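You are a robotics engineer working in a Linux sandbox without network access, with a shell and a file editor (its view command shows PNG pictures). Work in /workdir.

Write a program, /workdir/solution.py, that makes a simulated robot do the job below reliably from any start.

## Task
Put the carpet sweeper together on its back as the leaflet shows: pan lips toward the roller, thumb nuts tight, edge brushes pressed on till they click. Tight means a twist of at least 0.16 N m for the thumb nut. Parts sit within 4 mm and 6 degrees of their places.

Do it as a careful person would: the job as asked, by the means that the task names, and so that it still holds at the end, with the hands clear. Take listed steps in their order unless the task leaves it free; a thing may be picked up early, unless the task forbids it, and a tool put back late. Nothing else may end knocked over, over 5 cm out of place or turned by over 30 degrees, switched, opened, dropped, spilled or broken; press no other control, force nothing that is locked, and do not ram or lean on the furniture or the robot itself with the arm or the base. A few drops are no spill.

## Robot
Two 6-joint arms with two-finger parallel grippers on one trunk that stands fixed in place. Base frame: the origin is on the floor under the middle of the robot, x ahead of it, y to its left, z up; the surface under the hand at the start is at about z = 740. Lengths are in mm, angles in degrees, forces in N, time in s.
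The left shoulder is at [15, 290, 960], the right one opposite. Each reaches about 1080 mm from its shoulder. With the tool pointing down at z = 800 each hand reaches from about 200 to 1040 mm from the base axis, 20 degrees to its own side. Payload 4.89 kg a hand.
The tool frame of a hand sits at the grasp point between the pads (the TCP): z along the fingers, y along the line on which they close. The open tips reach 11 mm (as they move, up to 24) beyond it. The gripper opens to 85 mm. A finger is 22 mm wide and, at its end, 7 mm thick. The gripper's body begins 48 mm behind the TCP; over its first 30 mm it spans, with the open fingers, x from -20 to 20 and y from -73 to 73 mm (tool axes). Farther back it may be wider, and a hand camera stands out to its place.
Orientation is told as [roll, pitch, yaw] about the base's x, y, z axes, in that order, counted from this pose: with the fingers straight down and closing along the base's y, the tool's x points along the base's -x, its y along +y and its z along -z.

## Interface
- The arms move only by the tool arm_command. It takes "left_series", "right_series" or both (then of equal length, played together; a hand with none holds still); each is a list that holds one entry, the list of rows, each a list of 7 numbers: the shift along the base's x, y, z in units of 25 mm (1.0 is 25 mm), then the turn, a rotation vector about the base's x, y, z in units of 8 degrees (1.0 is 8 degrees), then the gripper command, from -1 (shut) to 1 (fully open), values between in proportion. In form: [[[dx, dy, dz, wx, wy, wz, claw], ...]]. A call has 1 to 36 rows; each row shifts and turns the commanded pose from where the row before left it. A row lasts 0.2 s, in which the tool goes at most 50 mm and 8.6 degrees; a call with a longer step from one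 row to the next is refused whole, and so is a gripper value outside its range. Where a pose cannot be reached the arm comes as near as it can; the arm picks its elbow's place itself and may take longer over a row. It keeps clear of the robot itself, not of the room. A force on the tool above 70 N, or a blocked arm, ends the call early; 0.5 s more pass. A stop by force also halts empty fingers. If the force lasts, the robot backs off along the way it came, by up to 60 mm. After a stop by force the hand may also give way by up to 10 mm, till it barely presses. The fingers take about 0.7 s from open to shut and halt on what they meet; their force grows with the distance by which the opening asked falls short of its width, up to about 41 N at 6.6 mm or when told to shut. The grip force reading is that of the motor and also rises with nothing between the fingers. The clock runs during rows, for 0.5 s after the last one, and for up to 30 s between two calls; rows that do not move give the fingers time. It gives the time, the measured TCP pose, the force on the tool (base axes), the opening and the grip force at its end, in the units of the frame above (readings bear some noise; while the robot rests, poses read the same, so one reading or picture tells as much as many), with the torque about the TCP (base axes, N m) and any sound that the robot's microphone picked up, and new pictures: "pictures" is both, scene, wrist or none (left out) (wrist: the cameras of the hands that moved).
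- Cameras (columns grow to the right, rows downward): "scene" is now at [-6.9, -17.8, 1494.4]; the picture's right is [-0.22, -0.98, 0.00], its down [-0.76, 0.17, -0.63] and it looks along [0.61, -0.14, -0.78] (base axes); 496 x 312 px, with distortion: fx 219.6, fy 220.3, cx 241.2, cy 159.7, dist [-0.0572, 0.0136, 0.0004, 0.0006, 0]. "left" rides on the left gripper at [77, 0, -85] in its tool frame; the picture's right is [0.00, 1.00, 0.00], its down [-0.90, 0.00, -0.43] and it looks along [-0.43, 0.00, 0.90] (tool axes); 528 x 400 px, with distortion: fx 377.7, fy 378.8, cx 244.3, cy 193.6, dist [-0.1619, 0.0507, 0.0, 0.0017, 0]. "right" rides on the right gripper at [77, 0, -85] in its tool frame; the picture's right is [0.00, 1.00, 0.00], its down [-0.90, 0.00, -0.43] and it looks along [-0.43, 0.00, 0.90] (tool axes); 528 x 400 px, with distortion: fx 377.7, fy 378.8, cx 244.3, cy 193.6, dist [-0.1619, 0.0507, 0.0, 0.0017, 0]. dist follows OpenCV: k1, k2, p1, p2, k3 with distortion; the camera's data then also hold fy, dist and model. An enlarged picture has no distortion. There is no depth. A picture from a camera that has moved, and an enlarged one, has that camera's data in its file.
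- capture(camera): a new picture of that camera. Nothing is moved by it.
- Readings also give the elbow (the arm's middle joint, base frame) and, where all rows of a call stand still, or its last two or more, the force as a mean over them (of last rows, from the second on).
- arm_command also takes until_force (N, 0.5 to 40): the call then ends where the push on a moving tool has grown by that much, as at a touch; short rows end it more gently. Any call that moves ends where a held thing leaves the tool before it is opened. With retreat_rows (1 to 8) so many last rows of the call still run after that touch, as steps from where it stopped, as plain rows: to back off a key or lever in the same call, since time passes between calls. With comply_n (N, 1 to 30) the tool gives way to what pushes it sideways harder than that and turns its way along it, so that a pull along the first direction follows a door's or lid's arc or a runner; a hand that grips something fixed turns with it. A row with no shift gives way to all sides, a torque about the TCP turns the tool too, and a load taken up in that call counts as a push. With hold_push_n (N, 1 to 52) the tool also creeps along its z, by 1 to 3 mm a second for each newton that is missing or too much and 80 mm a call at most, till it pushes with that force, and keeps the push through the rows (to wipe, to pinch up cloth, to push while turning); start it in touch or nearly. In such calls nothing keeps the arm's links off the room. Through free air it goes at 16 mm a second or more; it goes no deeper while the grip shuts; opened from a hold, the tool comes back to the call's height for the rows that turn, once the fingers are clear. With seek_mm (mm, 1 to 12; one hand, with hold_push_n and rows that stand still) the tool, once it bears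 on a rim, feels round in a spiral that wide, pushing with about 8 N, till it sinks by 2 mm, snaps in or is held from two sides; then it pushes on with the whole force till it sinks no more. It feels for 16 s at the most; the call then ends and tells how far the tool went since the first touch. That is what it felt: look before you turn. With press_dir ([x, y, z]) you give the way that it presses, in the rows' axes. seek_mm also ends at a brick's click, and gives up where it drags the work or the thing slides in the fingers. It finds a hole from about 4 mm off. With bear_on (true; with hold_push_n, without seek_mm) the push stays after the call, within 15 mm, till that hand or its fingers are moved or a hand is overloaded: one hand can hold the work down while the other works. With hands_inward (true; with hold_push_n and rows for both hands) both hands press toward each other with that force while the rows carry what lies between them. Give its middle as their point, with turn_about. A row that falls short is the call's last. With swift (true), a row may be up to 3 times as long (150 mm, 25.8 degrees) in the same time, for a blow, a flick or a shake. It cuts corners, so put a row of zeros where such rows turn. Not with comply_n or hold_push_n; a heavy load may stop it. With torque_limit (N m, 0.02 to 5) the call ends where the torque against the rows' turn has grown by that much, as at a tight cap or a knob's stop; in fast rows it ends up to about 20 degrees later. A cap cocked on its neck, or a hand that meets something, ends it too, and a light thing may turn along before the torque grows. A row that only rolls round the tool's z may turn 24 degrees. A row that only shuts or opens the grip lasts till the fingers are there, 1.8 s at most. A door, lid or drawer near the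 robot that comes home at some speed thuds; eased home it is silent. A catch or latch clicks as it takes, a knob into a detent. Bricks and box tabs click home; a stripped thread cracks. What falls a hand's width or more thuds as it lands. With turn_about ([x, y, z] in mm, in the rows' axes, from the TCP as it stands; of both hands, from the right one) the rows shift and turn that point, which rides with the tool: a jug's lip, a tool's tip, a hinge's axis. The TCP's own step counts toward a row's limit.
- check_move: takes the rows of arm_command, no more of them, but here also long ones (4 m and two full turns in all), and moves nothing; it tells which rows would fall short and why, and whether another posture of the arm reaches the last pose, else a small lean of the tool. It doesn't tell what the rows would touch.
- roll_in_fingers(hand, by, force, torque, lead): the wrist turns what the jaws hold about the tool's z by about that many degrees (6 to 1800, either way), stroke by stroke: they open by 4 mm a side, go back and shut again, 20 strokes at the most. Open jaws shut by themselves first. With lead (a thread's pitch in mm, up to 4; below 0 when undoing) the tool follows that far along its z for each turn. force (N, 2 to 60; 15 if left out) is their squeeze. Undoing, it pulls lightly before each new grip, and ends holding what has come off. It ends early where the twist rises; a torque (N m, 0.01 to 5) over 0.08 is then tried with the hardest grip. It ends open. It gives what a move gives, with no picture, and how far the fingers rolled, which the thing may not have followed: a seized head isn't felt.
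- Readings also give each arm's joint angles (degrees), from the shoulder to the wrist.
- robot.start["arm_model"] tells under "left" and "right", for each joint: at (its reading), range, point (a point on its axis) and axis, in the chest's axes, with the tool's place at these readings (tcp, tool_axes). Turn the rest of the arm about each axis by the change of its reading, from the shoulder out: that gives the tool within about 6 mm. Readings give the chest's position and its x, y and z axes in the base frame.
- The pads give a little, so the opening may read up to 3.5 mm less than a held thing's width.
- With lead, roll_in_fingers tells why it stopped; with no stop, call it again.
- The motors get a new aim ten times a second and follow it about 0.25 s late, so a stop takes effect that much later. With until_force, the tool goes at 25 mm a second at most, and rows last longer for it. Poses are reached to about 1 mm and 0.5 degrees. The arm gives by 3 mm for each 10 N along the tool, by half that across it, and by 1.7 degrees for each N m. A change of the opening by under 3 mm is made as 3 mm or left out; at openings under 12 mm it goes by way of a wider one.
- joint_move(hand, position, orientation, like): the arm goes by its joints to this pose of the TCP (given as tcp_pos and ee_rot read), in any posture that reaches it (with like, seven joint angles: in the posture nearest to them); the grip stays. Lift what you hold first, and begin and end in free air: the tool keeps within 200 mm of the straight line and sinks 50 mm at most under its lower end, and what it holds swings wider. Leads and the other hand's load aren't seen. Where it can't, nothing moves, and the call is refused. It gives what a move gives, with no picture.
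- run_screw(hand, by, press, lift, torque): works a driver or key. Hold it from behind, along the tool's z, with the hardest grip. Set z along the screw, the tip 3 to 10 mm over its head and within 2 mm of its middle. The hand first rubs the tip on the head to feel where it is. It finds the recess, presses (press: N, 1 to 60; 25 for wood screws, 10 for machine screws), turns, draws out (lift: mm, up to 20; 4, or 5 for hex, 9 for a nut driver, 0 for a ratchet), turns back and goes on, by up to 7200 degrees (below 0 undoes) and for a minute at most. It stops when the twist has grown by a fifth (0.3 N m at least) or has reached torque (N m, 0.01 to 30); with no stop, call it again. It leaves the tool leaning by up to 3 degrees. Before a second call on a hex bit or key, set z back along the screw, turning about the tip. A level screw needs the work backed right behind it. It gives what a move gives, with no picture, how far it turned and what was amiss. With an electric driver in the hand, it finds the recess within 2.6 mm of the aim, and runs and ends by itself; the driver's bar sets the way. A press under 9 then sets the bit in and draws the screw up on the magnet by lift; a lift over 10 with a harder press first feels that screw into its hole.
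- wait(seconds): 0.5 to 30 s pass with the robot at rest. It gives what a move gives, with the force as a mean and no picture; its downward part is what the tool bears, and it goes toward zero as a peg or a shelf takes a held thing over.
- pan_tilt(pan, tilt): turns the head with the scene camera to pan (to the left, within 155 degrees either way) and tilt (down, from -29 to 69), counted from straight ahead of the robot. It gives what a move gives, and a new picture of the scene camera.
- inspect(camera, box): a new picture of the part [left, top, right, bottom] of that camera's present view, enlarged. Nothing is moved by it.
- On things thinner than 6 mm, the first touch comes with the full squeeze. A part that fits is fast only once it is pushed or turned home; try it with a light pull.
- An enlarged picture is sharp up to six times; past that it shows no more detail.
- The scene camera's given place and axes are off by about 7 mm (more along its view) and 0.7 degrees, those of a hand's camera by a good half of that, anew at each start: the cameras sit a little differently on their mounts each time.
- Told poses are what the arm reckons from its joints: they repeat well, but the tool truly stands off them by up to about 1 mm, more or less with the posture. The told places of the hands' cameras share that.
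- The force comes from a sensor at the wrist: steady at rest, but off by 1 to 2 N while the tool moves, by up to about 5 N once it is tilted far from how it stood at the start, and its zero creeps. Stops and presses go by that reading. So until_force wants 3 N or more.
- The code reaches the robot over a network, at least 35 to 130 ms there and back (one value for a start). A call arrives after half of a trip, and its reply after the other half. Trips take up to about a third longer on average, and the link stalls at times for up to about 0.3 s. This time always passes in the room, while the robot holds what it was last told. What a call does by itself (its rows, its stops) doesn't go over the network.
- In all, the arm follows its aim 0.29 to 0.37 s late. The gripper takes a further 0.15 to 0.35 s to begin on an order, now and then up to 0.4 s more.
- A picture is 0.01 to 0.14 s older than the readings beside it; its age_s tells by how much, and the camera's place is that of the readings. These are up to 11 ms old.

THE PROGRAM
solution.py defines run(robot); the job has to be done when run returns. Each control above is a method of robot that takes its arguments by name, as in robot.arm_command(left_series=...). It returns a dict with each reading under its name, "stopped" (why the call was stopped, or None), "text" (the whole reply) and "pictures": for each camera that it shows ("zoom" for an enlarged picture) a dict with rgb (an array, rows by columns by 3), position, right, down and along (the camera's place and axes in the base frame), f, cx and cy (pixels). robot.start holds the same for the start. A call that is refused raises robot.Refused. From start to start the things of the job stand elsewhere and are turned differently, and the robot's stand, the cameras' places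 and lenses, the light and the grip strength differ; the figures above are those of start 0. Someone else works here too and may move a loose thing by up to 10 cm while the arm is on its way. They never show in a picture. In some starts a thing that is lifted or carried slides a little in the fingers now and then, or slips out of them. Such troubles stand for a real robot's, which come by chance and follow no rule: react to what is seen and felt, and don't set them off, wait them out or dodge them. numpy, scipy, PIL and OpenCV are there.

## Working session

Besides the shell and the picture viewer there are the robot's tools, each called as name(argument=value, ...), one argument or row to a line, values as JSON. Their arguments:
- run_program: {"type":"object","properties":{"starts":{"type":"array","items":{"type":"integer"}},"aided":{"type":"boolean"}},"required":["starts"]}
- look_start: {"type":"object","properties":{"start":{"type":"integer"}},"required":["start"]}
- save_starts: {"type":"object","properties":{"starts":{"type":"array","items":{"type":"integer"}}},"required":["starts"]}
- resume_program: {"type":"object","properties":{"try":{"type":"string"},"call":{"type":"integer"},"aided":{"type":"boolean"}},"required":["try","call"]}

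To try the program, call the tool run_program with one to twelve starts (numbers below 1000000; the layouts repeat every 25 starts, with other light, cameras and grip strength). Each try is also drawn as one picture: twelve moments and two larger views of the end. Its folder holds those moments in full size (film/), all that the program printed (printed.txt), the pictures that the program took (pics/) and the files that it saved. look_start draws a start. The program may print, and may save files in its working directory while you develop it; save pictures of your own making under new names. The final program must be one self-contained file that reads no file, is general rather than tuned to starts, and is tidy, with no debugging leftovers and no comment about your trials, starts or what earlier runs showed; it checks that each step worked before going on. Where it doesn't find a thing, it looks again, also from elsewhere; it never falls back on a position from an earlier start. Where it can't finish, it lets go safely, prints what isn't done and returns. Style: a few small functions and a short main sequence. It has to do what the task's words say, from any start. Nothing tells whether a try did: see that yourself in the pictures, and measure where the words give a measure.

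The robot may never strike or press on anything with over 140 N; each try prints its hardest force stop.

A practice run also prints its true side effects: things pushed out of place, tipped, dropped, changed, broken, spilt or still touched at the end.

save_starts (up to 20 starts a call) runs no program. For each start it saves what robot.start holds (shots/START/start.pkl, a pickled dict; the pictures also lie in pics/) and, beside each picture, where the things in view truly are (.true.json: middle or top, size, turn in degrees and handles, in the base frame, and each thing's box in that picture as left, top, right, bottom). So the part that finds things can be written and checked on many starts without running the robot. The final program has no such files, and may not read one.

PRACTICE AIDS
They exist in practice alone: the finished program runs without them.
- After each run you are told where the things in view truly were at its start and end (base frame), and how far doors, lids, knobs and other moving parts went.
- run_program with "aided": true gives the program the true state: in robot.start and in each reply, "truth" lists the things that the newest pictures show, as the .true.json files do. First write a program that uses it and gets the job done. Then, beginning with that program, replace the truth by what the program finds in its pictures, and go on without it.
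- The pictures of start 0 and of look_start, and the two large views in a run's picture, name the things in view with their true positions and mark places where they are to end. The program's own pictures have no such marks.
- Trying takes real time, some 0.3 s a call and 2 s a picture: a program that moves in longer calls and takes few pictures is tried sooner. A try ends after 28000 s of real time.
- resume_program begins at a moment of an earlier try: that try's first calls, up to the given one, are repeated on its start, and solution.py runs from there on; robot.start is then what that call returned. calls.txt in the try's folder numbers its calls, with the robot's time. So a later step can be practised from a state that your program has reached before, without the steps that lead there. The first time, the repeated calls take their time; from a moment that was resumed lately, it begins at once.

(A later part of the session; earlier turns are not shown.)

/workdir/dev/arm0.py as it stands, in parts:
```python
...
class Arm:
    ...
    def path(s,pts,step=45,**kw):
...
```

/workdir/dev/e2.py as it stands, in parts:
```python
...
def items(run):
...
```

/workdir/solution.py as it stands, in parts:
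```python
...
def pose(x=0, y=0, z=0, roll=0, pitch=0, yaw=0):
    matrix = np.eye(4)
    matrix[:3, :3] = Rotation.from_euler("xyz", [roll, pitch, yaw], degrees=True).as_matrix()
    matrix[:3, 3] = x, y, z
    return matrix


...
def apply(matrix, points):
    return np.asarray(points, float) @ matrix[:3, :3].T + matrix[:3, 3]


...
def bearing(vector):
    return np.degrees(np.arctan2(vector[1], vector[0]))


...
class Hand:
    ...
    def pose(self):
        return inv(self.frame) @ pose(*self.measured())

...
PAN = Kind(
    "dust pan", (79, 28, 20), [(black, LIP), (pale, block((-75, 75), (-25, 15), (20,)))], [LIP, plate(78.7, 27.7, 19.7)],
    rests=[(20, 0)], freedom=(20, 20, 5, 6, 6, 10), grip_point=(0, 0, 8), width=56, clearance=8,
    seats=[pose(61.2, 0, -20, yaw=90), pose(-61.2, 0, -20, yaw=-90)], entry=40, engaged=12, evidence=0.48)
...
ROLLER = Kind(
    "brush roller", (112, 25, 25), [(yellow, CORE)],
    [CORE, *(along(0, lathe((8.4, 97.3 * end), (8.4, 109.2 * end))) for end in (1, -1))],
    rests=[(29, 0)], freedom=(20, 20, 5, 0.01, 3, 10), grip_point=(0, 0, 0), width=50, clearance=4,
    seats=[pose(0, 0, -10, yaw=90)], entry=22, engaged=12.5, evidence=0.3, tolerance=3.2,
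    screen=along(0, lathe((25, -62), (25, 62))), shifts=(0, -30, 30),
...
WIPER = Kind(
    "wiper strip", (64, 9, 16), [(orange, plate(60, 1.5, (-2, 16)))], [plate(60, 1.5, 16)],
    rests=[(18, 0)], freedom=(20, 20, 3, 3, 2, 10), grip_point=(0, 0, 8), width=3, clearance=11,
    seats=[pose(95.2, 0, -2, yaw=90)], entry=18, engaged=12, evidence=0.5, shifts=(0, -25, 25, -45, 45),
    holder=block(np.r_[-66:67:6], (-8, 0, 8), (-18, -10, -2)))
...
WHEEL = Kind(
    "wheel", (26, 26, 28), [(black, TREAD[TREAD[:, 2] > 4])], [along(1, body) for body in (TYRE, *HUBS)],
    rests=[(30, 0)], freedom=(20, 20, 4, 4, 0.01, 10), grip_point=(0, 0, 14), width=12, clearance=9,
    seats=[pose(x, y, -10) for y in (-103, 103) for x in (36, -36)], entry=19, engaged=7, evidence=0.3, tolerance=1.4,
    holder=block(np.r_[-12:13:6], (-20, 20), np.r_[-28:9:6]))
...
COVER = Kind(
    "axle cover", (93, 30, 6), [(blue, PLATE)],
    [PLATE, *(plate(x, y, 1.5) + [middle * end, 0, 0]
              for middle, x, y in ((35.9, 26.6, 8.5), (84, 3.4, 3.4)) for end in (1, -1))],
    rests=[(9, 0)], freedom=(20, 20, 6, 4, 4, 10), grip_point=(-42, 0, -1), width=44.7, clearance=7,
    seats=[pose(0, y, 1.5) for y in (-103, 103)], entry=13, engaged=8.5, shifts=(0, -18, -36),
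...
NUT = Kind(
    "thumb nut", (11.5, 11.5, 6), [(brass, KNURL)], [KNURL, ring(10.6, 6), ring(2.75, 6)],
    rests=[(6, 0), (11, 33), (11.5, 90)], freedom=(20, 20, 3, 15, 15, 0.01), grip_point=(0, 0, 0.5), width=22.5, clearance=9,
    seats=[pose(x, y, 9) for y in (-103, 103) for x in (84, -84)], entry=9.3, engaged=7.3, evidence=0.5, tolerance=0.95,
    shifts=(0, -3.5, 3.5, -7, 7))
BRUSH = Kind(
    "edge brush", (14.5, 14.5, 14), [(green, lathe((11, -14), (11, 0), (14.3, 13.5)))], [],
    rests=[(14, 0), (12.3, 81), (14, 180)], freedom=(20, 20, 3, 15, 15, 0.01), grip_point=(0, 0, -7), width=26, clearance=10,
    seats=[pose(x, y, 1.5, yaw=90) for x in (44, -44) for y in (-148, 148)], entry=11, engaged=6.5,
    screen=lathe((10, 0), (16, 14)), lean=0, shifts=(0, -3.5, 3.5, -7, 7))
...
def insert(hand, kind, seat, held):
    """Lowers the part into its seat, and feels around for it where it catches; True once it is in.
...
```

```bash
cd /workdir && sed -n 960,1420p solution.py
```

```text
        fits = [fit for fit in fits + recognise(kind, views, seat) if apart(fit[1], seat) < 18]
        _, placed = min(fits, key=first, default=(None, None))
        if placed is not None and in_seat(kind, placed, seat):
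            break
    return placed


# ---------------------------------------------------------------- choosing a grip

@dataclass
class Plan:
    cost: float
    hand: Hand
    kind: Kind
    part: np.ndarray
    grasp: np.ndarray = None    # the hand's pose in the part's frame
    seat: np.ndarray = None     # None if the part has to be set down first


def cheapest(plans):
    return min(plans, key=lambda plan: plan.cost)


def awkwardness(hand, target):
    """A price for a pose of the hand; infinite where the arm's reach, its wrist or its camera rule it out."""
    if tilt(target) > 60 or hand.base()[2] + hand.forearm_end(target)[1] < RIM_OVER_FLOOR + 75:
        return np.inf
    roll, pitch, yaw = numbers(target)[3:]
    if abs(yaw) > 121 or not -25 < pitch < 49:
        return np.inf
    before = target @ pose(z=36)
    slack = min(hand.slack(target), hand.slack(pose(z=TRAVEL_HEIGHT - before[2, 3]) @ before))
    room = min(hand.room(target), hand.room(before))
    if slack < 10 or room < 2:
        return np.inf
    return 0.5 * (max(0, 60 - slack) + max(0, 20 - room) + abs(roll)) + 0.05 * abs(yaw) - 0.01 * slack


def crowding(clutter, target, opening):
    """A price for how near the open fingers and the camera come to other things."""
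    gap, tip = opening / 2, -tip_reach(opening)
    finger = np.vstack([block((-11, 0, 11), (gap, gap + 7, gap + 13), tip + np.r_[3:40:9]),
                        block((-16, 16), (gap, gap + 25), (tip + 45,))])
    body = np.vstack([finger, finger * [1, -1, 1], block((-100, -70, -35, 0, 35), (-35, 0, 35), (65, 95)),
                      block((-40, 40), (-40, 40), (130, 170))])
    room = clutter.query(apply(target, body), distance_upper_bound=20)[0]
    return 6 * max(0, 12 - room.min()) + 5 * np.maximum(0, 5 - room).sum()


def grasps(kind, part):
    """Grips that keep the finger tips off the ground: (price, spin about the part's z, lean, hand pose)."""
    spins = range(0, 360, 30) if kind.round and tilt(part) % 180 == 0 else (0, 180)
    leans = range(-180, 180, 12) if kind.round and tilt(part) else (0, 12, -12, 24, -24)
    tips = block(np.linspace(-11.5, 11.5, 7), np.outer((1, -1), kind.width / 2 + np.array([1, 13])).ravel(),
                 (-tip_reach(kind.width),))
    margin = min(1.5, part[2, 3] - ground(part[:3, 3]) - 1.8)
    x, y, z = kind.grip_point
    for spin, lean, shift in product(spins, leans, kind.shifts):
        point = pose(x, 0, z, pitch=lean)
        grasp = (pose(y=y, yaw=spin) @ (point @ pose(shift) if kind.round else pose(shift) @ point)
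                 @ pose(z=tip_reach(kind.width) - 4))
        corners = apply(part @ grasp, tips)
        lift = max(0, np.max(ground(corners) + margin - corners[:, 2]))
        if lift < 7:
            yield 22 * abs(shift) / kind.size[0] + 10 * lift, spin, lean, inv(part) @ pose(z=lift) @ part @ grasp


def upright(kind, grasp):
    """The hand's pose about the part's middle that stands it up as far as the wrist allows, and the tilt that is left."""
    up = inv(grasp)[:3, :3] @ pose(pitch=kind.stance)[2, :3]
    pitch = -np.degrees(np.arctan2(up[0], up[2]))
    reached = np.clip(pitch, -24, 46)
    return pose(pitch=reached) @ pose(*-inv(grasp)[:3, 3]), abs(pitch - reached)


def plan_for(hands, clutter, kind, part, seat):
    """The cheapest way for one of the hands to bring this part to this seat."""
    part = at_rest(kind, part)
    plans = [Plan(np.inf, max(hands, key=lambda hand: hand.slack(pose(*part[:3, 3]))), kind, part)]
    for (price, spin, lean, grasp), hand in product(grasps(kind, part), hands):
        cost = price + awkwardness(hand, part @ grasp)
        if cost < np.inf:
            cost += crowding(clutter, part @ grasp, kind.width + 12)
            plans.append(Plan(cost + 120 + 0.1 * abs(lean) + 4 * upright(kind, grasp)[1], hand, kind, part, grasp))
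            if kind.seats and abs(lean) <= kind.lean:
                for turned in [seat] if kind is PAN else [seat @ pose(yaw=turn - spin) for turn in (0, 180)]:
                    swing = abs(bearing((turned @ grasp)[:, 0]) - bearing((part @ grasp)[:, 0]))
                    direct = cost + 0.7 * abs(lean) + 0.02 * swing + awkwardness(hand, turned @ grasp)
                    plans.append(Plan(direct, hand, kind, part, grasp, turned))
    if kind is PAN and cheapest(plans).cost > 50 and 1 < abs(numbers(part)[3]) < 16:
        levelled = part @ pose(z=10, roll=-numbers(part)[3]) @ pose(z=-10)   # the jaws right it as they shut
        plans.append(plan_for(hands, clutter, kind, levelled, seat))
        plans[-1].cost += 30
    return cheapest(plans)


def handiest(bench, kind, seat):
    """Takes the loose part of this kind off the list that is easiest to fetch; any that lies by the seat comes first."""
    options, wanted = [], len(kind.seats) - len(bench.fitted[kind])
    for posture in POSTURES[kind]:
        for index, rough in enumerate(bench.loose[posture]):
            plan = plan_for(bench.hands.values(), bench.clutter(but=rough), posture, rough, seat)
            options.append(((apart(rough, seat) > 35, index >= wanted, plan.cost), plan, index))
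    _, plan, index = min(options, key=first)
    del bench.loose[plan.kind][index]
    return plan


def next_plan(bench, kind, seat):
    """Finds a part for the seat and plans its way there; None if it turns out to lie in the seat already."""
    for round_ in range(6):
        if round_:
            bench.survey(POSTURES[kind])
        while any(bench.loose[posture] for posture in POSTURES[kind]):
            rough = handiest(bench, kind, seat)
            bench.use(rough.hand.side)
            poses = examine(bench, kind, rough.kind, rough.part)
            if not poses:
                continue
            if in_seat(kind, poses[0], seat):
                return None
            clutter = bench.clutter(but=poses[0])
            same, best = (cheapest(plan_for(hands, clutter, posture, part, seat)
                                   for posture, part in zip(POSTURES[kind], poses))
                          for hands in ([bench.hand], bench.hands.values()))
            if best.cost < np.inf or round_ > 1:
                return same if same.cost < best.cost + 30 else best
    raise Failed(f"no {kind.name} was found that the hands can take")


# ---------------------------------------------------------------- handling

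SEARCH = np.vstack([ring(1.2 * step, 0, max(1, 6 * step)) for step in range(4)])
THREAD_PITCH, NUT_TORQUE = 0.8, 0.25
HOVER = 22.0   # a part is brought this far over where it may first touch, and goes on from there by feel


def check_hold(hand, kind):
    if abs(hand.width() - kind.width) > min(6, kind.width / 2):
        raise Mishap(f"the {kind.name} is not between the fingers")


def tip_up(plan):
    """One finger bears on the thin edge of a strip that lies flat, so that it rears up; the other folds it upright."""
    hand, wide = plan.hand, plan.hand.opening
    hand.feel(pose(z=-9) @ hand.pose())
    start = pose(z=-1.5) @ hand.pose()
    with suppress(Mishap):
        for hand.opening in (wide, 36, 30, 24):
            hand.move(pose(*plan.part[:2, 1] * (wide - hand.opening) / 2, 0.3 * max(0, 30 - hand.opening)) @ start,
                      until_force=40)
    hand.grip(0)
    grasp = pose(-inv(plan.grasp)[0, 3], 0, 30)
    seat = min((WIPER.seats[0] @ pose(yaw=turn) for turn in (0, 180)), key=lambda seat: awkwardness(hand, seat @ grasp))
    return Plan(plan.cost, hand, WIPER, hand.pose() @ inv(grasp), grasp, seat)


def take(bench, plan):
    hand, kind, target = plan.hand, plan.kind, plan.part @ plan.grasp
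    hand.opening = kind.width + 12
    before = target @ pose(z=36)
    lowest = apply(before, np.vstack(finger_bodies(hand.opening)))[:, 2].min()
    hand.travel(pose(z=max(0, 28 - lowest)) @ before)
    if not ((tilt(target) < 8 or hand.feel(before)) and hand.feel(target)):
        bench.obstacles.append(apply(hand.pose(), np.vstack(finger_bodies(hand.opening)[:2])))
        raise Mishap("something is in the fingers' way")
    if kind is FLAT_WIPER:
        return tip_up(plan)
    hand.grip(0)
    check_hold(hand, kind)
    return plan


def let_go(hand, clearance=10):
    """Opens the jaws a little and draws the hand back along its fingers."""
    if hand.opening == 0 and hand.width() > 1.5:
        hand.grip(hand.width() + clearance)
    hand.move(hand.pose() @ pose(z=40), step=12)


def come_free(hand):
    """After a mishap: puts down whatever the hand still holds, and draws it clear."""
    with suppress(Mishap):
        if hand.opening == 0 and hand.grip(0) > 1.5:
            hand.feel(pose(z=TABLE - hand.pose()[2, 3]) @ hand.pose())
    with suppress(Mishap):
        if not hand.parked:
            let_go(hand)


def pose_in_hand(hand, kind, held):
    """Where the part is in the hand by a picture, since it may have slid along the pads."""
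    if kind in (WIPER, ROLLER, BRUSH):
        return held
    view = hand.zoom(apply(hand.pose() @ held, kind.box(8)))
    spin = pose(yaw=-numbers(held)[5]) if kind.round else np.eye(4)
    guess = hand.pose() @ held @ spin
    for _, placed in refine(kind, [view], [guess], np.minimum(kind.freedom, (4, 1, 3, 0.5, 4, 0.5))):
        return held @ spin @ pose(*numbers(inv(guess) @ placed) * [1, 0, 1, 0, 1, 0]) @ inv(spin)
    return held


def lower(hand, kind, seat, held, height):
    """Lowers the part from that height over a seat till it touches; gives how high it is then."""
    target = seat @ inv(held)
    hand.move(pose(z=height) @ target, step=10)
    hand.feel(pose(z=-1.5) @ target)
    check_hold(hand, kind)
    return (hand.pose() @ held)[2, 3] - seat[2, 3]


def ease_home(hand):
    """A strip that has caught with one end dips into the slot with the other: slides it till that meets the slot's end."""
    hand.feel(pose(z=-9) @ hand.pose(), force=10, step=2)
    start = pose(z=2.5) @ hand.pose()
    hand.move(start)
    for way in (1, -1):
        if not hand.move(pose(y=10 * way) @ start, step=1.2, until_force=4):
            hand.feel(pose(0, -3.2 * way, -14) @ hand.pose(), force=10, step=2)
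            return


def insert(hand, kind, seat, held):
    """Lowers the part into its seat, and feels around for it where it catches; True once it is in.

    A part with a hole is first set on its pin off centre, which tells just how low it hangs in the fingers.
    """
    height, rim = kind.entry + HOVER - 3, [kind.entry]
    if kind.round:
        beside = pose(*5.5 * hand.pose()[:3, 1]) @ seat
        error = max(-4, lower(hand, kind, beside, held, height + 3) - kind.entry)
        if error > 9:
            return False
        seat, height = pose(z=error) @ seat, kind.entry
    for offset in SEARCH:
        height = lower(hand, kind, pose(*offset) @ seat, held, height + 3)
        if height < kind.engaged + np.clip(np.median(rim) - kind.entry, 0, 0 if kind.round else 6):
            if kind is WIPER and height > 4:
                ease_home(hand)
            return True
        rim.append(height)
    return False


def set_down(bench, kind, held):
    """Stands the part on a free spot of the board that both hands can reach."""
    hand, clutter, (grip, _) = bench.hand, bench.clutter(), upright(kind, inv(held))
    options = []
    for x, y, yaw in product(range(-195, 100, 25), range(-350, 351, 25), (0, 90, -90)):
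        spot = pose(x, y, BOARD + kind.size[2], yaw=yaw)
        room = clutter.query(kind.solid(spot)[::5], distance_upper_bound=50)[0].min()
        if room > 6 and np.all(ground(apply(spot, kind.box(15))) == BOARD):
            cost = 3 * max(0, 32 - room) + 0.03 * apart(spot, hand.pose()) + awkwardness(hand, spot @ grip)
            cost += crowding(clutter, spot @ grip, kind.width + 20)
            options.append((cost + sum(min(awkwardness(other, spot), 60) for other in bench.hands.values()), spot))
    met = np.inf
    for _, spot in sorted(options, key=first)[:40:8]:
        hand.travel(pose(z=45) @ spot @ grip)
        hand.feel(pose(z=-6) @ spot @ grip, force=4)
        before, met = met, (hand.pose() @ held)[2, 3] - spot[2, 3]
        if met < 8 or abs(met - before) < 1:   # the same height twice is the board, with the part hanging low
            break
    else:
        raise Mishap(f"there is no room to set the {kind.name} down")
    bench.note(kind, hand.pose() @ held)
    let_go(hand)


def drag_out(bench, kind, part):
    """Sets the shut finger tips on a part that they cannot get round, and slides it toward free room."""
    hand, clutter = bench.hand, bench.clutter(but=part)

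    def room(way):
        points = np.vstack([kind.solid(part) + way * share for share in (0.3, 0.6, 1)])
        return np.minimum(clutter.query(points)[0], 25).mean() * on_table(part[:3, 3] + 1.7 * way)

    way = max(ring(60, 0, 16), key=room)
    hand.opening = 0
    hand.travel(pose(*part[:2, 3], kind.solid(part)[:, 2].max() + 60))
    hand.feel(pose(*part[:2, 3], TABLE))
    hand.move(pose(z=-1.5) @ hand.pose())
    hand.move(pose(*way[:2], -1.5) @ hand.pose(), step=4, until_force=9)
    bench.misses.clear()
    raise Mishap(f"the {kind.name} had to be moved first")


def pick_up(bench, plan):
    hand = bench.use(plan.hand.side)
    if plan.grasp is None or sum(apart(missed, plan.part) < 25 for missed in bench.misses) > 1:
        drag_out(bench, plan.kind, plan.part)
    bench.misses.append(plan.part)
    taken = take(bench, plan)
    bench.misses.pop()
    if plan.kind.holder is not None and abs(wrap(numbers(plan.part)[5], 90)) < 3:
        bench.obstacles.append(apply(plan.part, plan.kind.holder))
    lifted = pose(z=45) @ hand.pose()
    inward = max(0, -150 - plan.part[0, 3]) * plan.kind.round   # what can roll is not raised over the table's edge
    hand.move(lifted, pose(inward) @ lifted, step=12)
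    check_hold(hand, taken.kind)
    return taken


def bring(bench, plan):
    """Picks the part up and puts it in its seat (True), or down where it can be gripped better (False)."""
    plan = pick_up(bench, plan)
    hand, kind, held = plan.hand, plan.kind, inv(plan.grasp)
    if plan.seat is not None:
        hand.travel(pose(z=kind.entry + HOVER) @ plan.seat @ plan.grasp, 60 if kind.round else TRAVEL_HEIGHT)
        check_hold(hand, kind)
        held = pose_in_hand(hand, kind, held)
        if insert(hand, kind, plan.seat, held):
            let_go(hand, kind.clearance)
            return True
    set_down(bench, kind, held)
    if plan.seat is not None:
        raise Mishap(f"the {kind.name} does not go into its seat")
    return False


def touch(hand, x, y, top):
    """Sets the shut finger tips on what stands there; gives how far over that height they met it."""
    target = pose(x, y, top + tip_reach(0))
    hand.opening = 0
    hand.travel(pose(z=20) @ target)
    hand.feel(pose(z=-7) @ target)
    return hand.pose()[2, 3] - target[2, 3]


def touch_cover(hand, side):
    return touch(hand, 0, 116 * side, 3)


def surround(hand, kind, placed):
    """Sets the open jaws round a part that stands on its pin."""
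    target = placed @ pose(z=kind.grip_point[2] + tip_reach(kind.width) - 4)
    hand.opening = kind.width + kind.clearance
    hand.travel(pose(z=30) @ target)
    if not hand.feel(target):
        raise Mishap(f"the fingers do not go round the {kind.name}")
    return target


def screw_on(bench, nut, seat):
    """Runs the nut down its stud till it takes the full torque, and feels that it is down on the cover."""
    hand = min(bench.hands.values(), key=lambda hand: awkwardness(hand, seat) + 30 * (hand is not bench.hand))
    bench.use(hand.side)
    high = np.clip(nut[2, 3] - seat[2, 3], 1, 6)
    lowest = surround(hand, NUT, pose(*nut[:2, 3], seat[2, 3] + high))[2, 3] - high + 1
    for _ in range(5):
        if hand.roll(1800, force=15, torque=NUT_TORQUE, lead=THREAD_PITCH):
            let_go(hand)
            if abs(touch(hand, *seat[:2, 3], seat[2, 3] + NUT.size[2]) - touch_cover(hand, np.sign(seat[1, 3]))) < 1.3:
                return
            break
        hand.move(pose(*nut[:2, 3], max(hand.pose()[2, 3], lowest)))
    raise Mishap("the nut is not tight on the cover")


def ease_off(hand):
    hand.command([np.zeros(6)] * 3, hold_push_n=2)
    let_go(hand)


def press(hand, lowest):
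    """Pushes down harder and harder till there is a click or the hand sinks under that height, and lets go."""
    for force in range(20, 53, 8):
        if not hand.clicked and hand.pose()[2, 3] > lowest:
            hand.command([np.zeros(6)] * 5, hold_push_n=force)
    ease_off(hand)


def press_on(bench, brush, seat):
    """One hand presses the brush down till it clicks; the other bears on the far cover, or the shell would tip.

    A grip softens the blow as the brush goes home, so the finger tips are only used where the grip slips.
    """
    holder, presser = sorted(bench.hands.values(), key=lambda hand: SIDES[hand.side] * seat[1, 3])
    touch_cover(holder, SIDES[holder.side])
    holder.command([np.zeros(6)] * 6, hold_push_n=20, bear_on=True)
    target = surround(presser, BRUSH, pose(*brush[:2, 3], seat[2, 3] + 6, yaw=-90 * SIDES[presser.side]))
    presser.grip(0)
    check_hold(presser, BRUSH)
    press(presser, target[2, 3] - 5)
    if not presser.clicked:
        touch(presser, *seat[:2, 3], seat[2, 3] + BRUSH.size[2])
        press(presser, presser.pose()[2, 3] - 10)
    ease_off(holder)
    if not presser.clicked:
        raise Mishap("the brush did not click")


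def secure(bench, kind, seat):
    """Sees that the part is in its seat, and fastens it if it needs that."""
    placed = seen_at(bench, kind, seat)
    if placed is None or not in_seat(kind, placed, seat):
        raise Mishap(f"the {kind.name} is not in its seat")
    if kind is NUT:
        screw_on(bench, placed, seat)
    elif kind is BRUSH and not any(hand.clicked for hand in bench.hands.values()):
        press_on(bench, placed, seat)
    bench.fitted[kind].append(seat)
    bench.obstacles.append(kind.solid(seat))


def fit_part(bench, kind, seat):
    for hand in bench.hands.values():
        hand.clicked = False
    for _ in range(12):
        try:
            plan = next_plan(bench, kind, seat)
            if plan is None or bring(bench, plan):
                return secure(bench, kind, seat)
        except Mishap as mishap:
            print(f"Trying the {kind.name} again: {mishap}")
            by_seat = apart(bench.hand.pose(), seat) < 150 or kind is BRUSH
            for hand in bench.hands.values():
                come_free(hand)
            with suppress(Mishap):
                follow_shell(bench)
                bench.survey(POSTURES[kind])
            if by_seat:
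                bench.loose[kind].append(seat)
    raise Failed(f"a {kind.name} could not be fitted")


# ---------------------------------------------------------------- the job

def assemble(bench):
    for side in ("right", "left"):
        calibrate(bench.use(side))
        balance_colours(bench.hand)
    bench.survey(LEAFLET)
    for kind in LEAFLET:
        for seat in kind.seats:
            fit_part(bench, kind, seat)
        for posture in POSTURES[kind]:
            bench.loose[posture].clear()


def run(robot):
    frame = find_shell(robot)
    if frame is None:
        print("Nothing is done: the sweeper's shell was not found.")
        return
    bench = Bench(robot, frame)
    try:
        assemble(bench)
        print("The sweeper is put together.")
    except (Failed, Mishap, robot.Refused) as trouble:
        missing = {kind.name: len(kind.seats) - len(bench.fitted[kind]) for kind in LEAFLET}
        print(f"Stopped, as {trouble}. Not fitted:",
              ", ".join(f"{count} x {name}" for name, count in missing.items() if count))
    for step, hand in product((come_free, Hand.park), bench.hands.values()):
        with suppress(Mishap, robot.Refused):
            step(hand)
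```

View /workdir/runs/033_start1415/film.png

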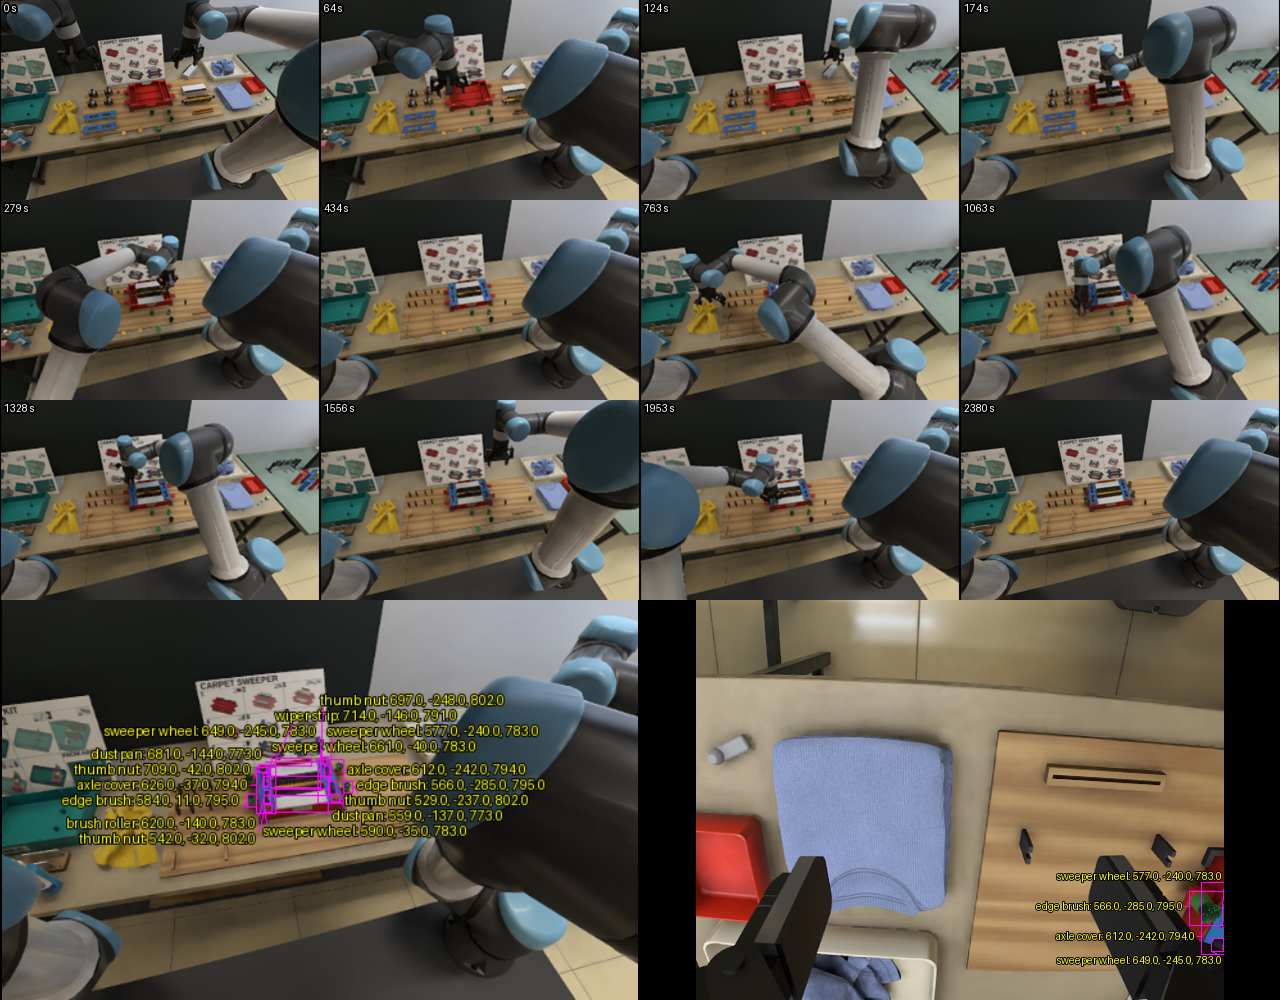

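```bash
cd /workdir && cat > dev/endsheet.py <<'E'
import sys,glob,os,cv2,numpy as np
run=sys.argv[1]
tiles=[]
for d in sorted(glob.glob(f'runs/{run}_start*')):
    f=sorted(glob.glob(d+'/film/*.png'))[-1]
    im=cv2.imread(f); 
    b,g,r=[im[...,i].astype(int) for i in range(3)]
    # blue covers next to red shell
    m=((r>1.8*g)&(r>1.8*b)&(r>50)).astype(np.float32)
    bl=((b>1.6*r)&(b>1.25*g)&(b>60)).astype(np.float32)
    gr=((g>1.3*r)&(g>1.3*b)).astype(np.float32)
    s=cv2.GaussianBlur(m,(0,0),14)*cv2.GaussianBlur(bl,(0,0),14)*(cv2.GaussianBlur(gr,(0,0),20)+1e-4)
    y,x=np.unravel_index(s.argmax(),s.shape)
    h,w=im.shape[:2]; W,H=int(w*0.36),int(w*0.24)
    x0=int(np.clip(x-W//2,0,w-W)); y0=int(np.clip(y-H//2,0,h-H))
    t=cv2.resize(im[y0:y0+H,x0:x0+W],(480,320),interpolation=cv2.INTER_CUBIC)
    cv2.putText(t,d.split('start')[1],(5,20),0,0.7,(0,255,255),2); tiles.append(t)
    print(d,im.shape)
while len(tiles)%3: tiles.append(np.zeros_like(tiles[0]))
cv2.imwrite('dev/ends.png',np.vstack([np.hstack(tiles[i:i+3]) for i in range(0,len(tiles),3)]))
E
python3 dev/endsheet.py 033
```

```text
runs/033_start1003 (400, 640, 3)
runs/033_start1020 (400, 640, 3)
runs/033_start1105 (400, 640, 3)
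runs/033_start1121 (400, 640, 3)
runs/033_start1209 (400, 640, 3)
runs/033_start1222 (400, 640, 3)
runs/033_start1312 (400, 640, 3)
runs/033_start1323 (400, 640, 3)
runs/033_start1415 (400, 640, 3)
runs/033_start1424 (400, 640, 3)
runs/033_start1518 (400, 640, 3)
runs/033_start917 (400, 640, 3)
```

View /workdir/dev/ends.png

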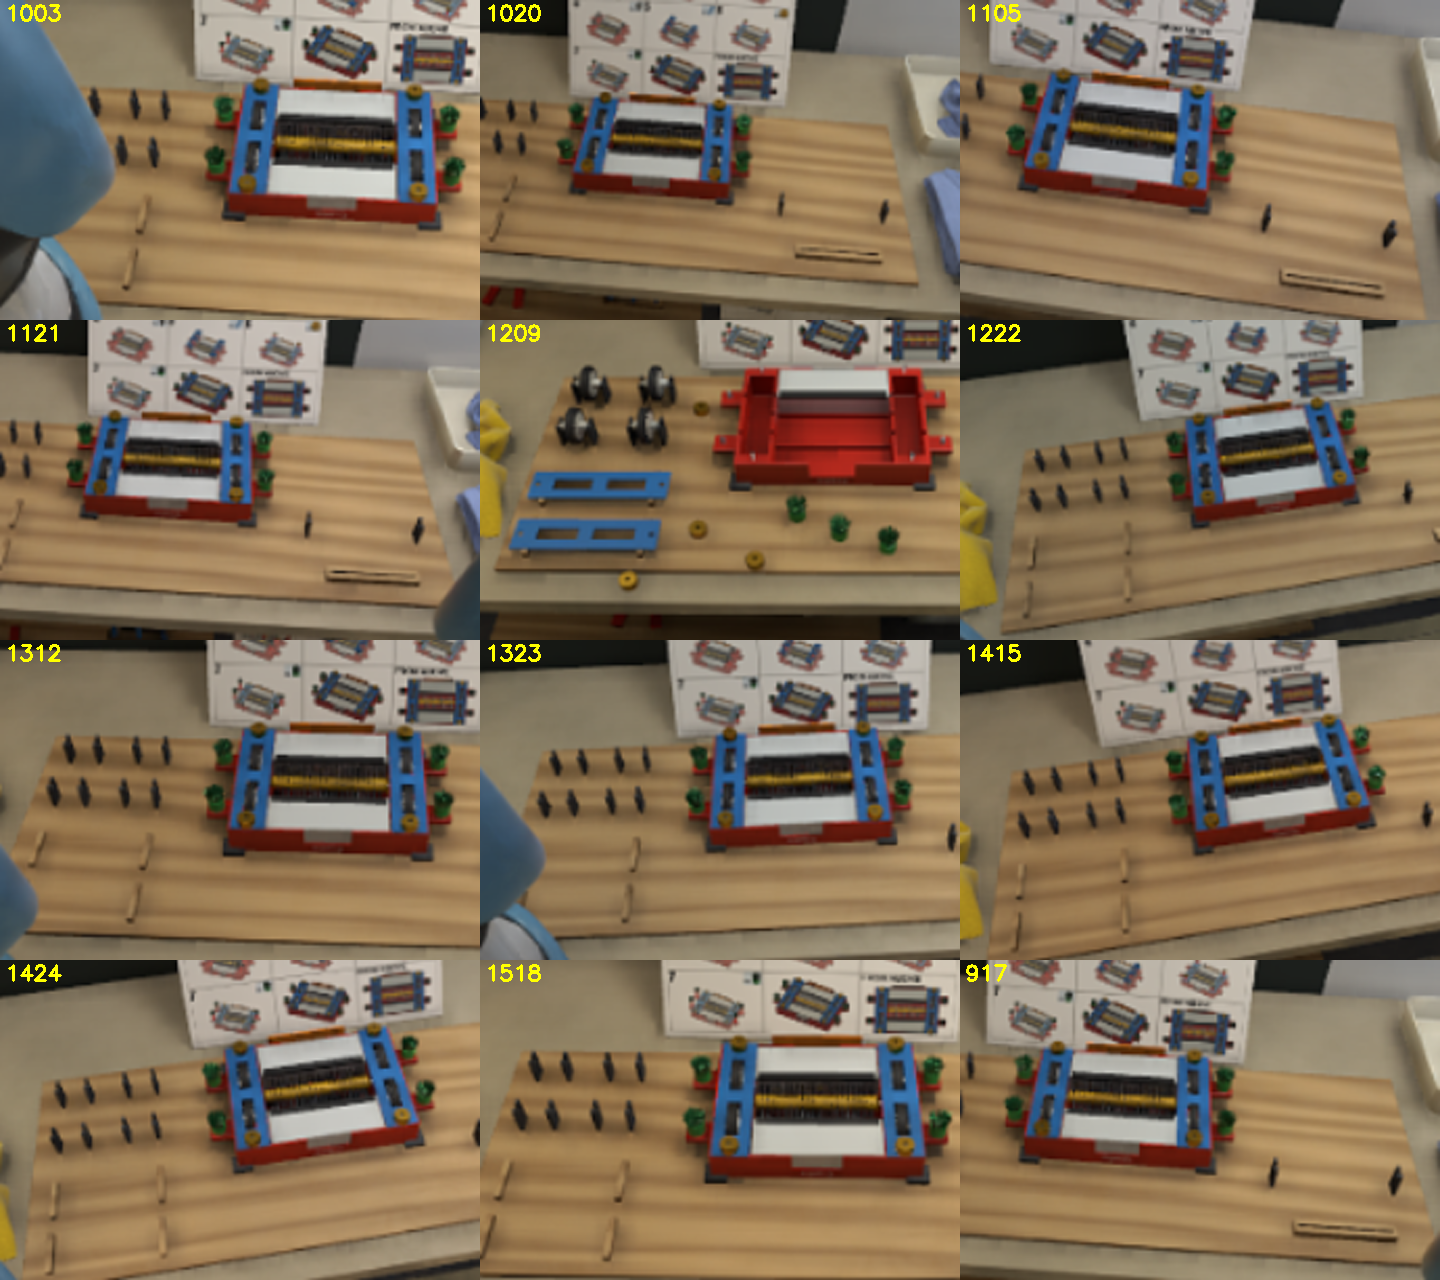

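```bash
cd /workdir && python3 - <<'E'
import glob,cv2,numpy as np
T=[]
for d in sorted(glob.glob('runs/033_start*')):
    if d.endswith('1209'): continue
    im=cv2.imread(d+'/film.png')[600:1000,:640]
    b,g,r=[im[...,i].astype(int) for i in range(3)]
    ys=np.where(((r>230)&(g>230)&(b<40)).sum(1)>3)[0]
    y0=int(np.clip(ys.min()-6,0,400-230))
    t=cv2.resize(im[y0:y0+230],None,fx=1.3,fy=1.3,interpolation=cv2.INTER_CUBIC)
    cv2.putText(t,d.split('start')[1],(760,290),0,0.7,(255,255,255),2); T.append(t)
T.append(np.zeros_like(T[0]))
for k in range(2):
    cv2.imwrite(f'dev/lab{k}.png',np.vstack([np.hstack(T[6*k+i:6*k+i+2]) for i in (0,2,4)]))
E
grep -n "roll_in" runs/033_start1003/calls.txt | head -12; grep -n -i "hold_push" runs/033_start1003/calls.txt | head -8; tail -3 runs/033_start1003/calls.txt
```

```text
253:253 548.6 s roll_in_fingers
255:255 628.5 s roll_in_fingers
287:287 748.1 s roll_in_fingers
289:289 826.3 s roll_in_fingers
321:321 946.7 s roll_in_fingers
323:323 1016.8 s roll_in_fingers
325:325 1036.5 s roll_in_fingers
370:370 1183.9 s roll_in_fingers
372:372 1254.1 s roll_in_fingers
374:374 1272.3 s roll_in_fingers
545 1595.8 s arm_command
546 1598.9 s arm_command
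547 1604.3 s arm_commandTraceback (most recent call last):
  File "<stdin>", line 8, in <module>
    return umr_minimum(a, axis, None, out, keepdims, initial, where)
ValueError: zero-size array to reduction operation minimum which has no identity
```

View /workdir/dev/lab0.png

```text
The path /workdir/dev/lab0.png does not exist. Please provide a valid path.
```

View /workdir/dev/lab1.png

```text
The path /workdir/dev/lab1.png does not exist. Please provide a valid path.
```

```bash
cd /workdir && python3 - <<'E'
import glob,cv2,numpy as np
T=[]
for d in sorted(glob.glob('runs/033_start*')):
    if d.endswith('1209'): continue
    im=cv2.imread(d+'/film.png')[600:1000,:640]
    b,g,r=[im[...,i].astype(int) for i in range(3)]
    ys=np.where(((r>200)&(b>200)&(g<60)).sum(1)>0)[0]
    y0=int(np.clip(np.median(ys)-115,0,400-230))
    t=cv2.resize(im[y0:y0+230],None,fx=1.4,fy=1.4,interpolation=cv2.INTER_CUBIC)
    cv2.putText(t,d.split('start')[1],(820,310),0,0.7,(255,255,255),2); T.append(t)
T.append(np.zeros_like(T[0]))
for k in range(2):
    cv2.imwrite(f'dev/lab{k}.png',np.vstack([np.hstack(T[6*k+i:6*k+i+2]) for i in (0,2,4)]))
E
```

```text
(no output)
```

View /workdir/dev/lab0.png

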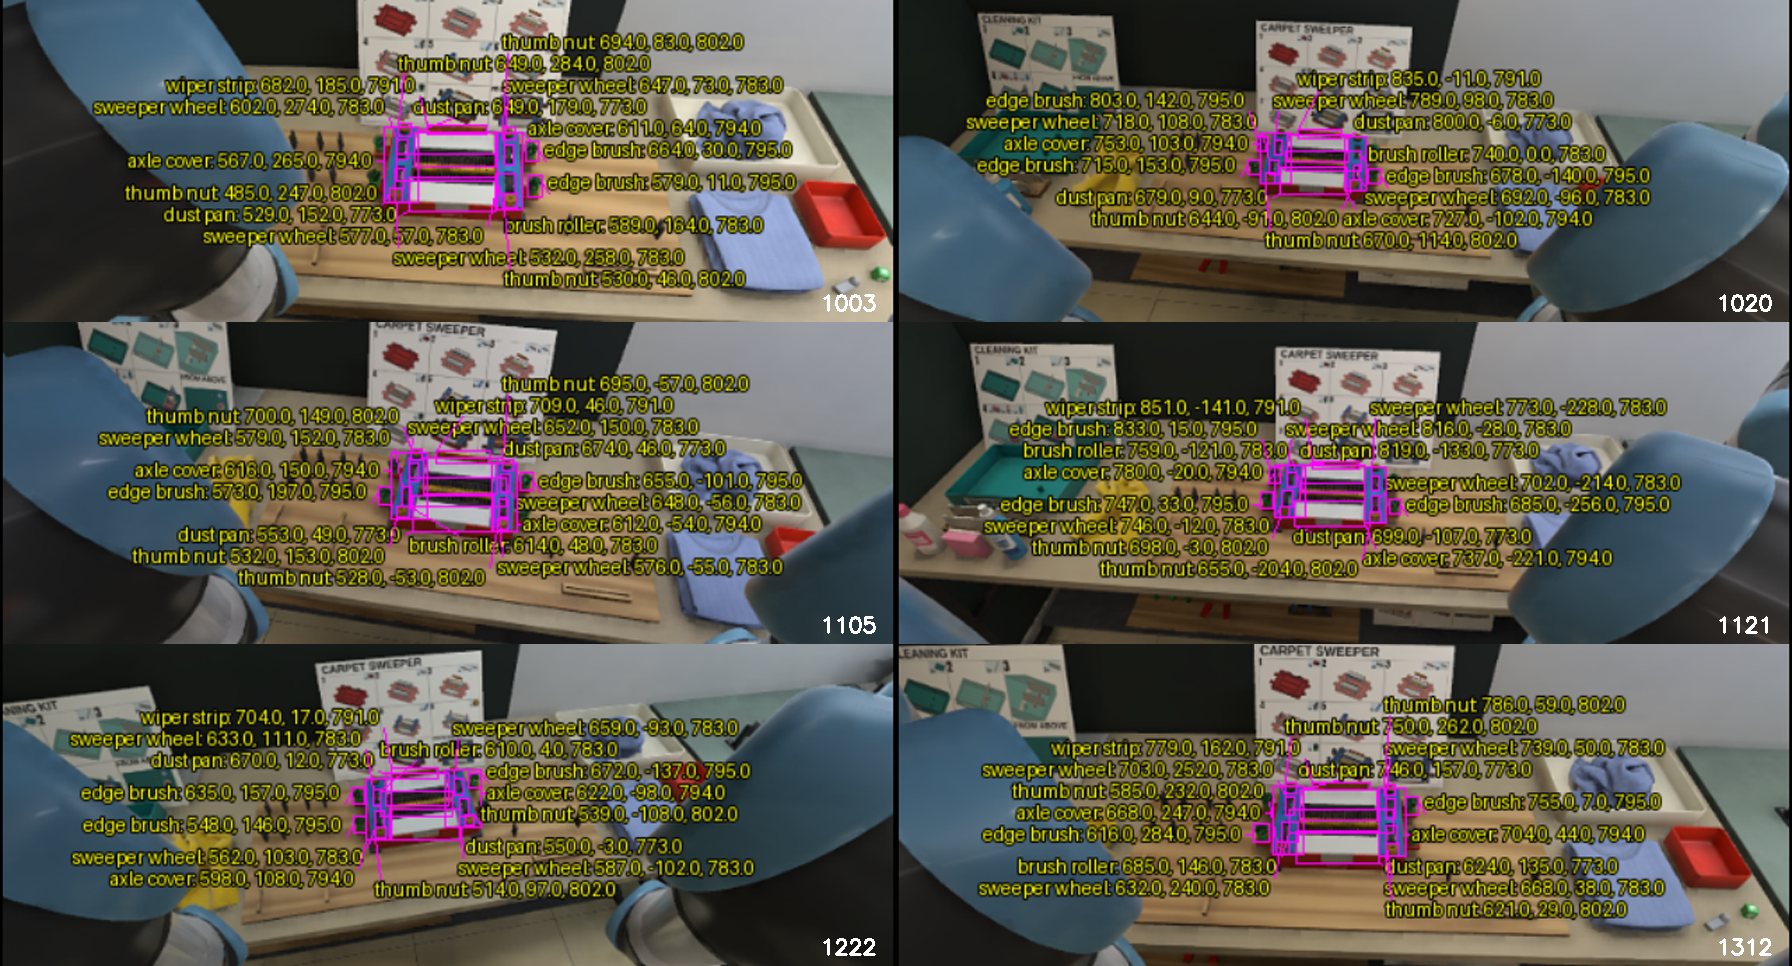

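View /workdir/dev/lab1.png

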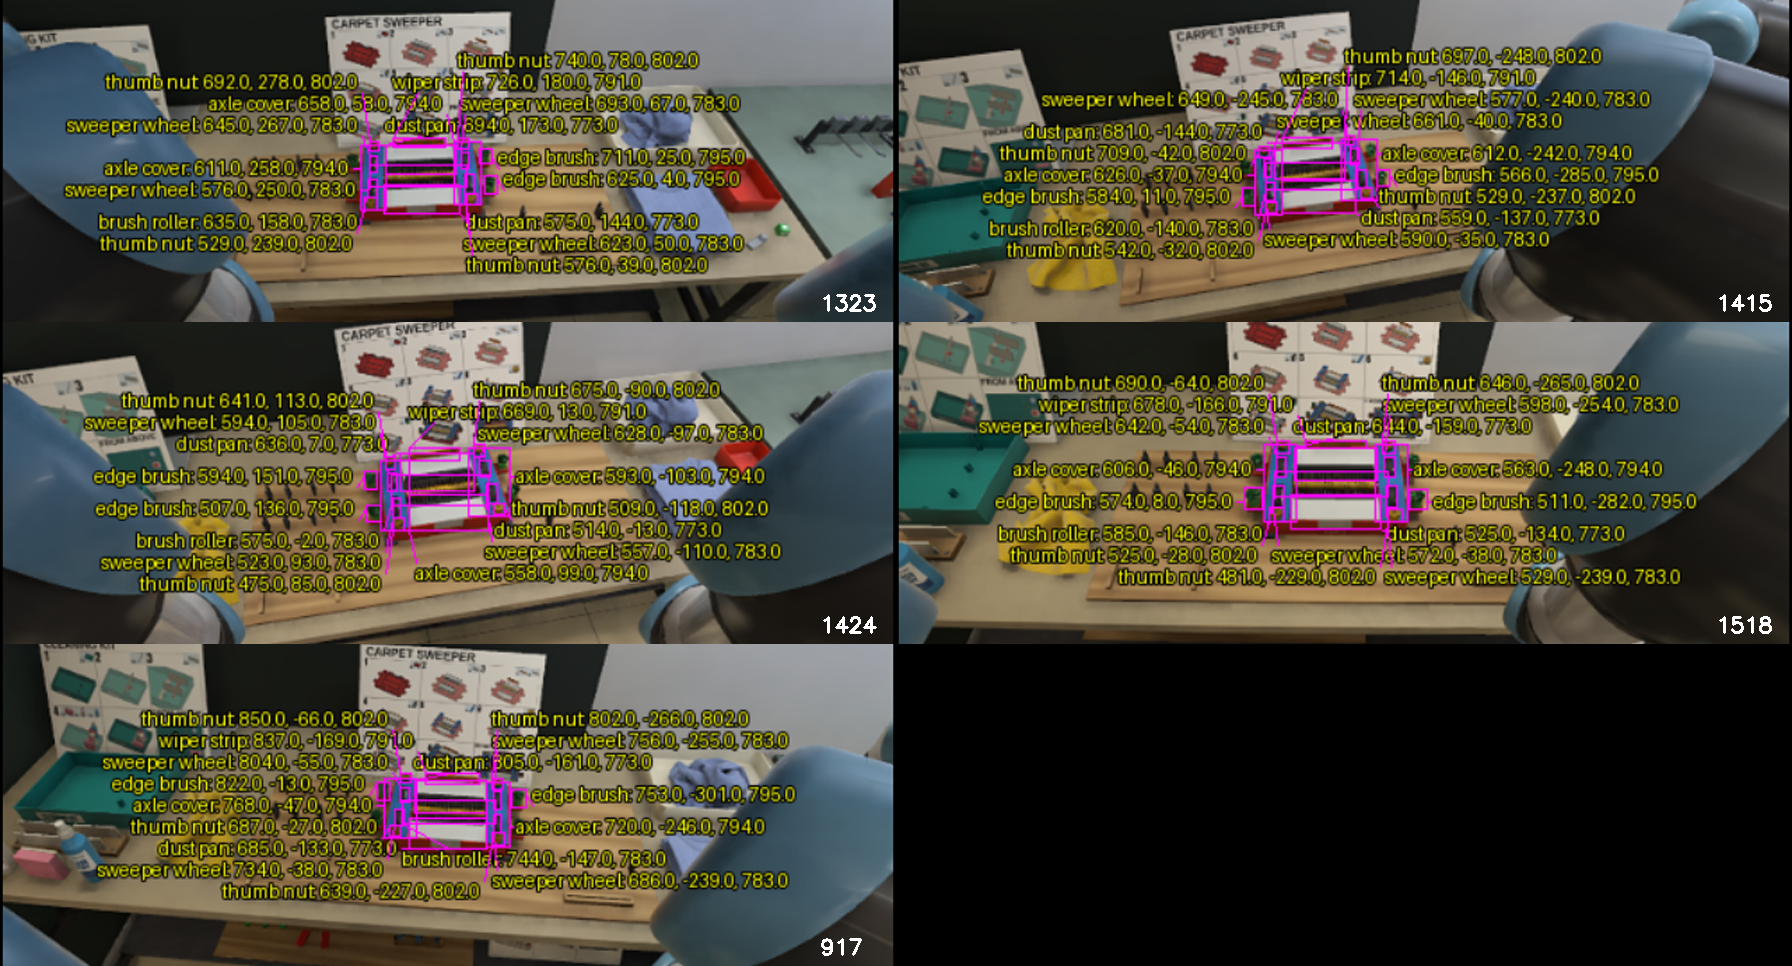

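```bash
cd /workdir && cat > dev/ends033.py <<'E'
import sys; sys.path.insert(0,'/workdir')
sys.dont_write_bytecode=True
from solution import *
D={1003:"N694 83;N649 284;S682 185;W647 73;W602 274;P649 179;C611 64;C567 265;B664 30;B579 11;N485 247;P529 152;R589 164;W577 57;W532 258;N530 46",
1020:"S835 -11;B803 142;W789 98;W718 108;P800 -6;C753 103;R740 0;B715 153;B678 -140;P679 9;W692 -96;N644 -91;C727 -102;N670 114",
1105:"N695 -57;S709 46;N700 149;W652 150;W579 152;P674 46;C616 150;B573 197;B655 -101;W648 -56;C612 -54;P553 49;R614 48;N532 153;W576 -55;N528 -53",
1121:"S851 -141;W773 -228;B833 15;W816 -28;R759 -121;P819 -133;C780 -20;W702 -214;B747 33;B685 -256;W746 -12;P699 -107;N698 -3;C737 -221;N655 -204",
1222:"S704 17;W659 -93;W633 111;R610 4;P670 12;B672 -137;B635 157;C622 -98;N539 -108;B548 146;P550 -3;W562 103;W587 -102;C598 108;N514 97",
1312:"N786 59;N750 262;S779 162;W739 50;W703 252;P746 157;N585 232;B755 7;C668 247;B616 284;C704 44;R685 146;P624 135;W632 240;W668 38;N621 29",
1323:"N740 78;N692 278;S726 180;C658 58;W693 67;W645 267;P694 173;B711 25;C611 258;B625 4;W576 250;R635 158;P575 144;N529 239;W623 50;N576 39",
1415:"N697 -248;S714 -146;W649 -245;W577 -240;W661 -40;P681 -144;N709 -42;C612 -242;C626 -37;B566 -285;B584 11;N529 -237;P559 -137;R620 -140;W590 -35;N542 -32",
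1424:"N675 -90;N641 113;S669 13;W594 105;W628 -97;P636 7;B594 151;C593 -103;B507 136;N509 -118;P514 -13;R575 -2;W557 -110;W523 93;C558 99;N475 85",
1518:"N690 -64;N646 -265;S678 -166;W598 -254;W642 -54;P644 -159;C606 -46;C563 -248;B574 8;B511 -282;R585 -146;P525 -134;N525 -28;W572 -38;N481 -229;W529 -239",
917:"N850 -66;N802 -266;S837 -169;W756 -255;W804 -55;P805 -161;B822 -13;B753 -301;C768 -47;N687 -27;C720 -246;P685 -133;R744 -147;W734 -38;W686 -239;N639 -227"}
K=dict(P=(PAN,773),R=(ROLLER,783),W=(WHEEL,783),C=(COVER,794),S=(WIPER,791),N=(NUT,802),B=(BRUSH,795))
for s,t in D.items():
    it=[(K[p[0]][0],np.array([*p[1:].split(),K[p[0]][1]],float)) for p in t.split(';')]
    r,w=([v for k,v in it if k is kk][0] for kk in (ROLLER,WIPER)); yaw=bearing(w-r); F0=pose(r[0],r[1],793,yaw=yaw)
    seats=[min(k.seats,key=lambda q:norm(apply(F0,q[:3,3])-v)) for k,v in it]
    fix=[(q,v) for q,(k,v) in zip(seats,it) if k.round]
    x=least_squares(lambda x:np.ravel([(apply(pose(x[0],x[1],793,yaw=x[2]),q[:3,3])-v)[:2] for q,v in fix]),[r[0],r[1],yaw]).x
    F=pose(x[0],x[1],793,yaw=x[2])
    print(s,len(it),'parts; worst %.1f mm (%s)'%max((norm(apply(F,q[:3,3])-v),k.name) for q,(k,v) in zip(seats,it)),'distinct seats',len({id(q) for q in seats}))
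E
python3 dev/ends033.py; for d in runs/033_start*; do cmp $d/solution.py solution.py; done; echo compared; cat runs/033_start*/printed.txt | grep -c "left the tool"; grep -n "open(\|truth\|imwrite\|pickle" solution.py
```

```text
1003 16 parts; worst 1.1 mm (axle cover) distinct seats 16
1020 14 parts; worst 1.3 mm (dust pan) distinct seats 14
1105 16 parts; worst 1.2 mm (dust pan) distinct seats 16
1121 15 parts; worst 1.2 mm (wheel) distinct seats 15
1222 15 parts; worst 1.5 mm (axle cover) distinct seats 15
1312 16 parts; worst 1.3 mm (dust pan) distinct seats 16
1323 16 parts; worst 1.1 mm (axle cover) distinct seats 16
1415 16 parts; worst 1.4 mm (dust pan) distinct seats 16
1424 16 parts; worst 1.5 mm (axle cover) distinct seats 16
1518 16 parts; worst 1.5 mm (axle cover) distinct seats 16
917 16 parts; worst 1.1 mm (axle cover) distinct seats 16
compared
8
```

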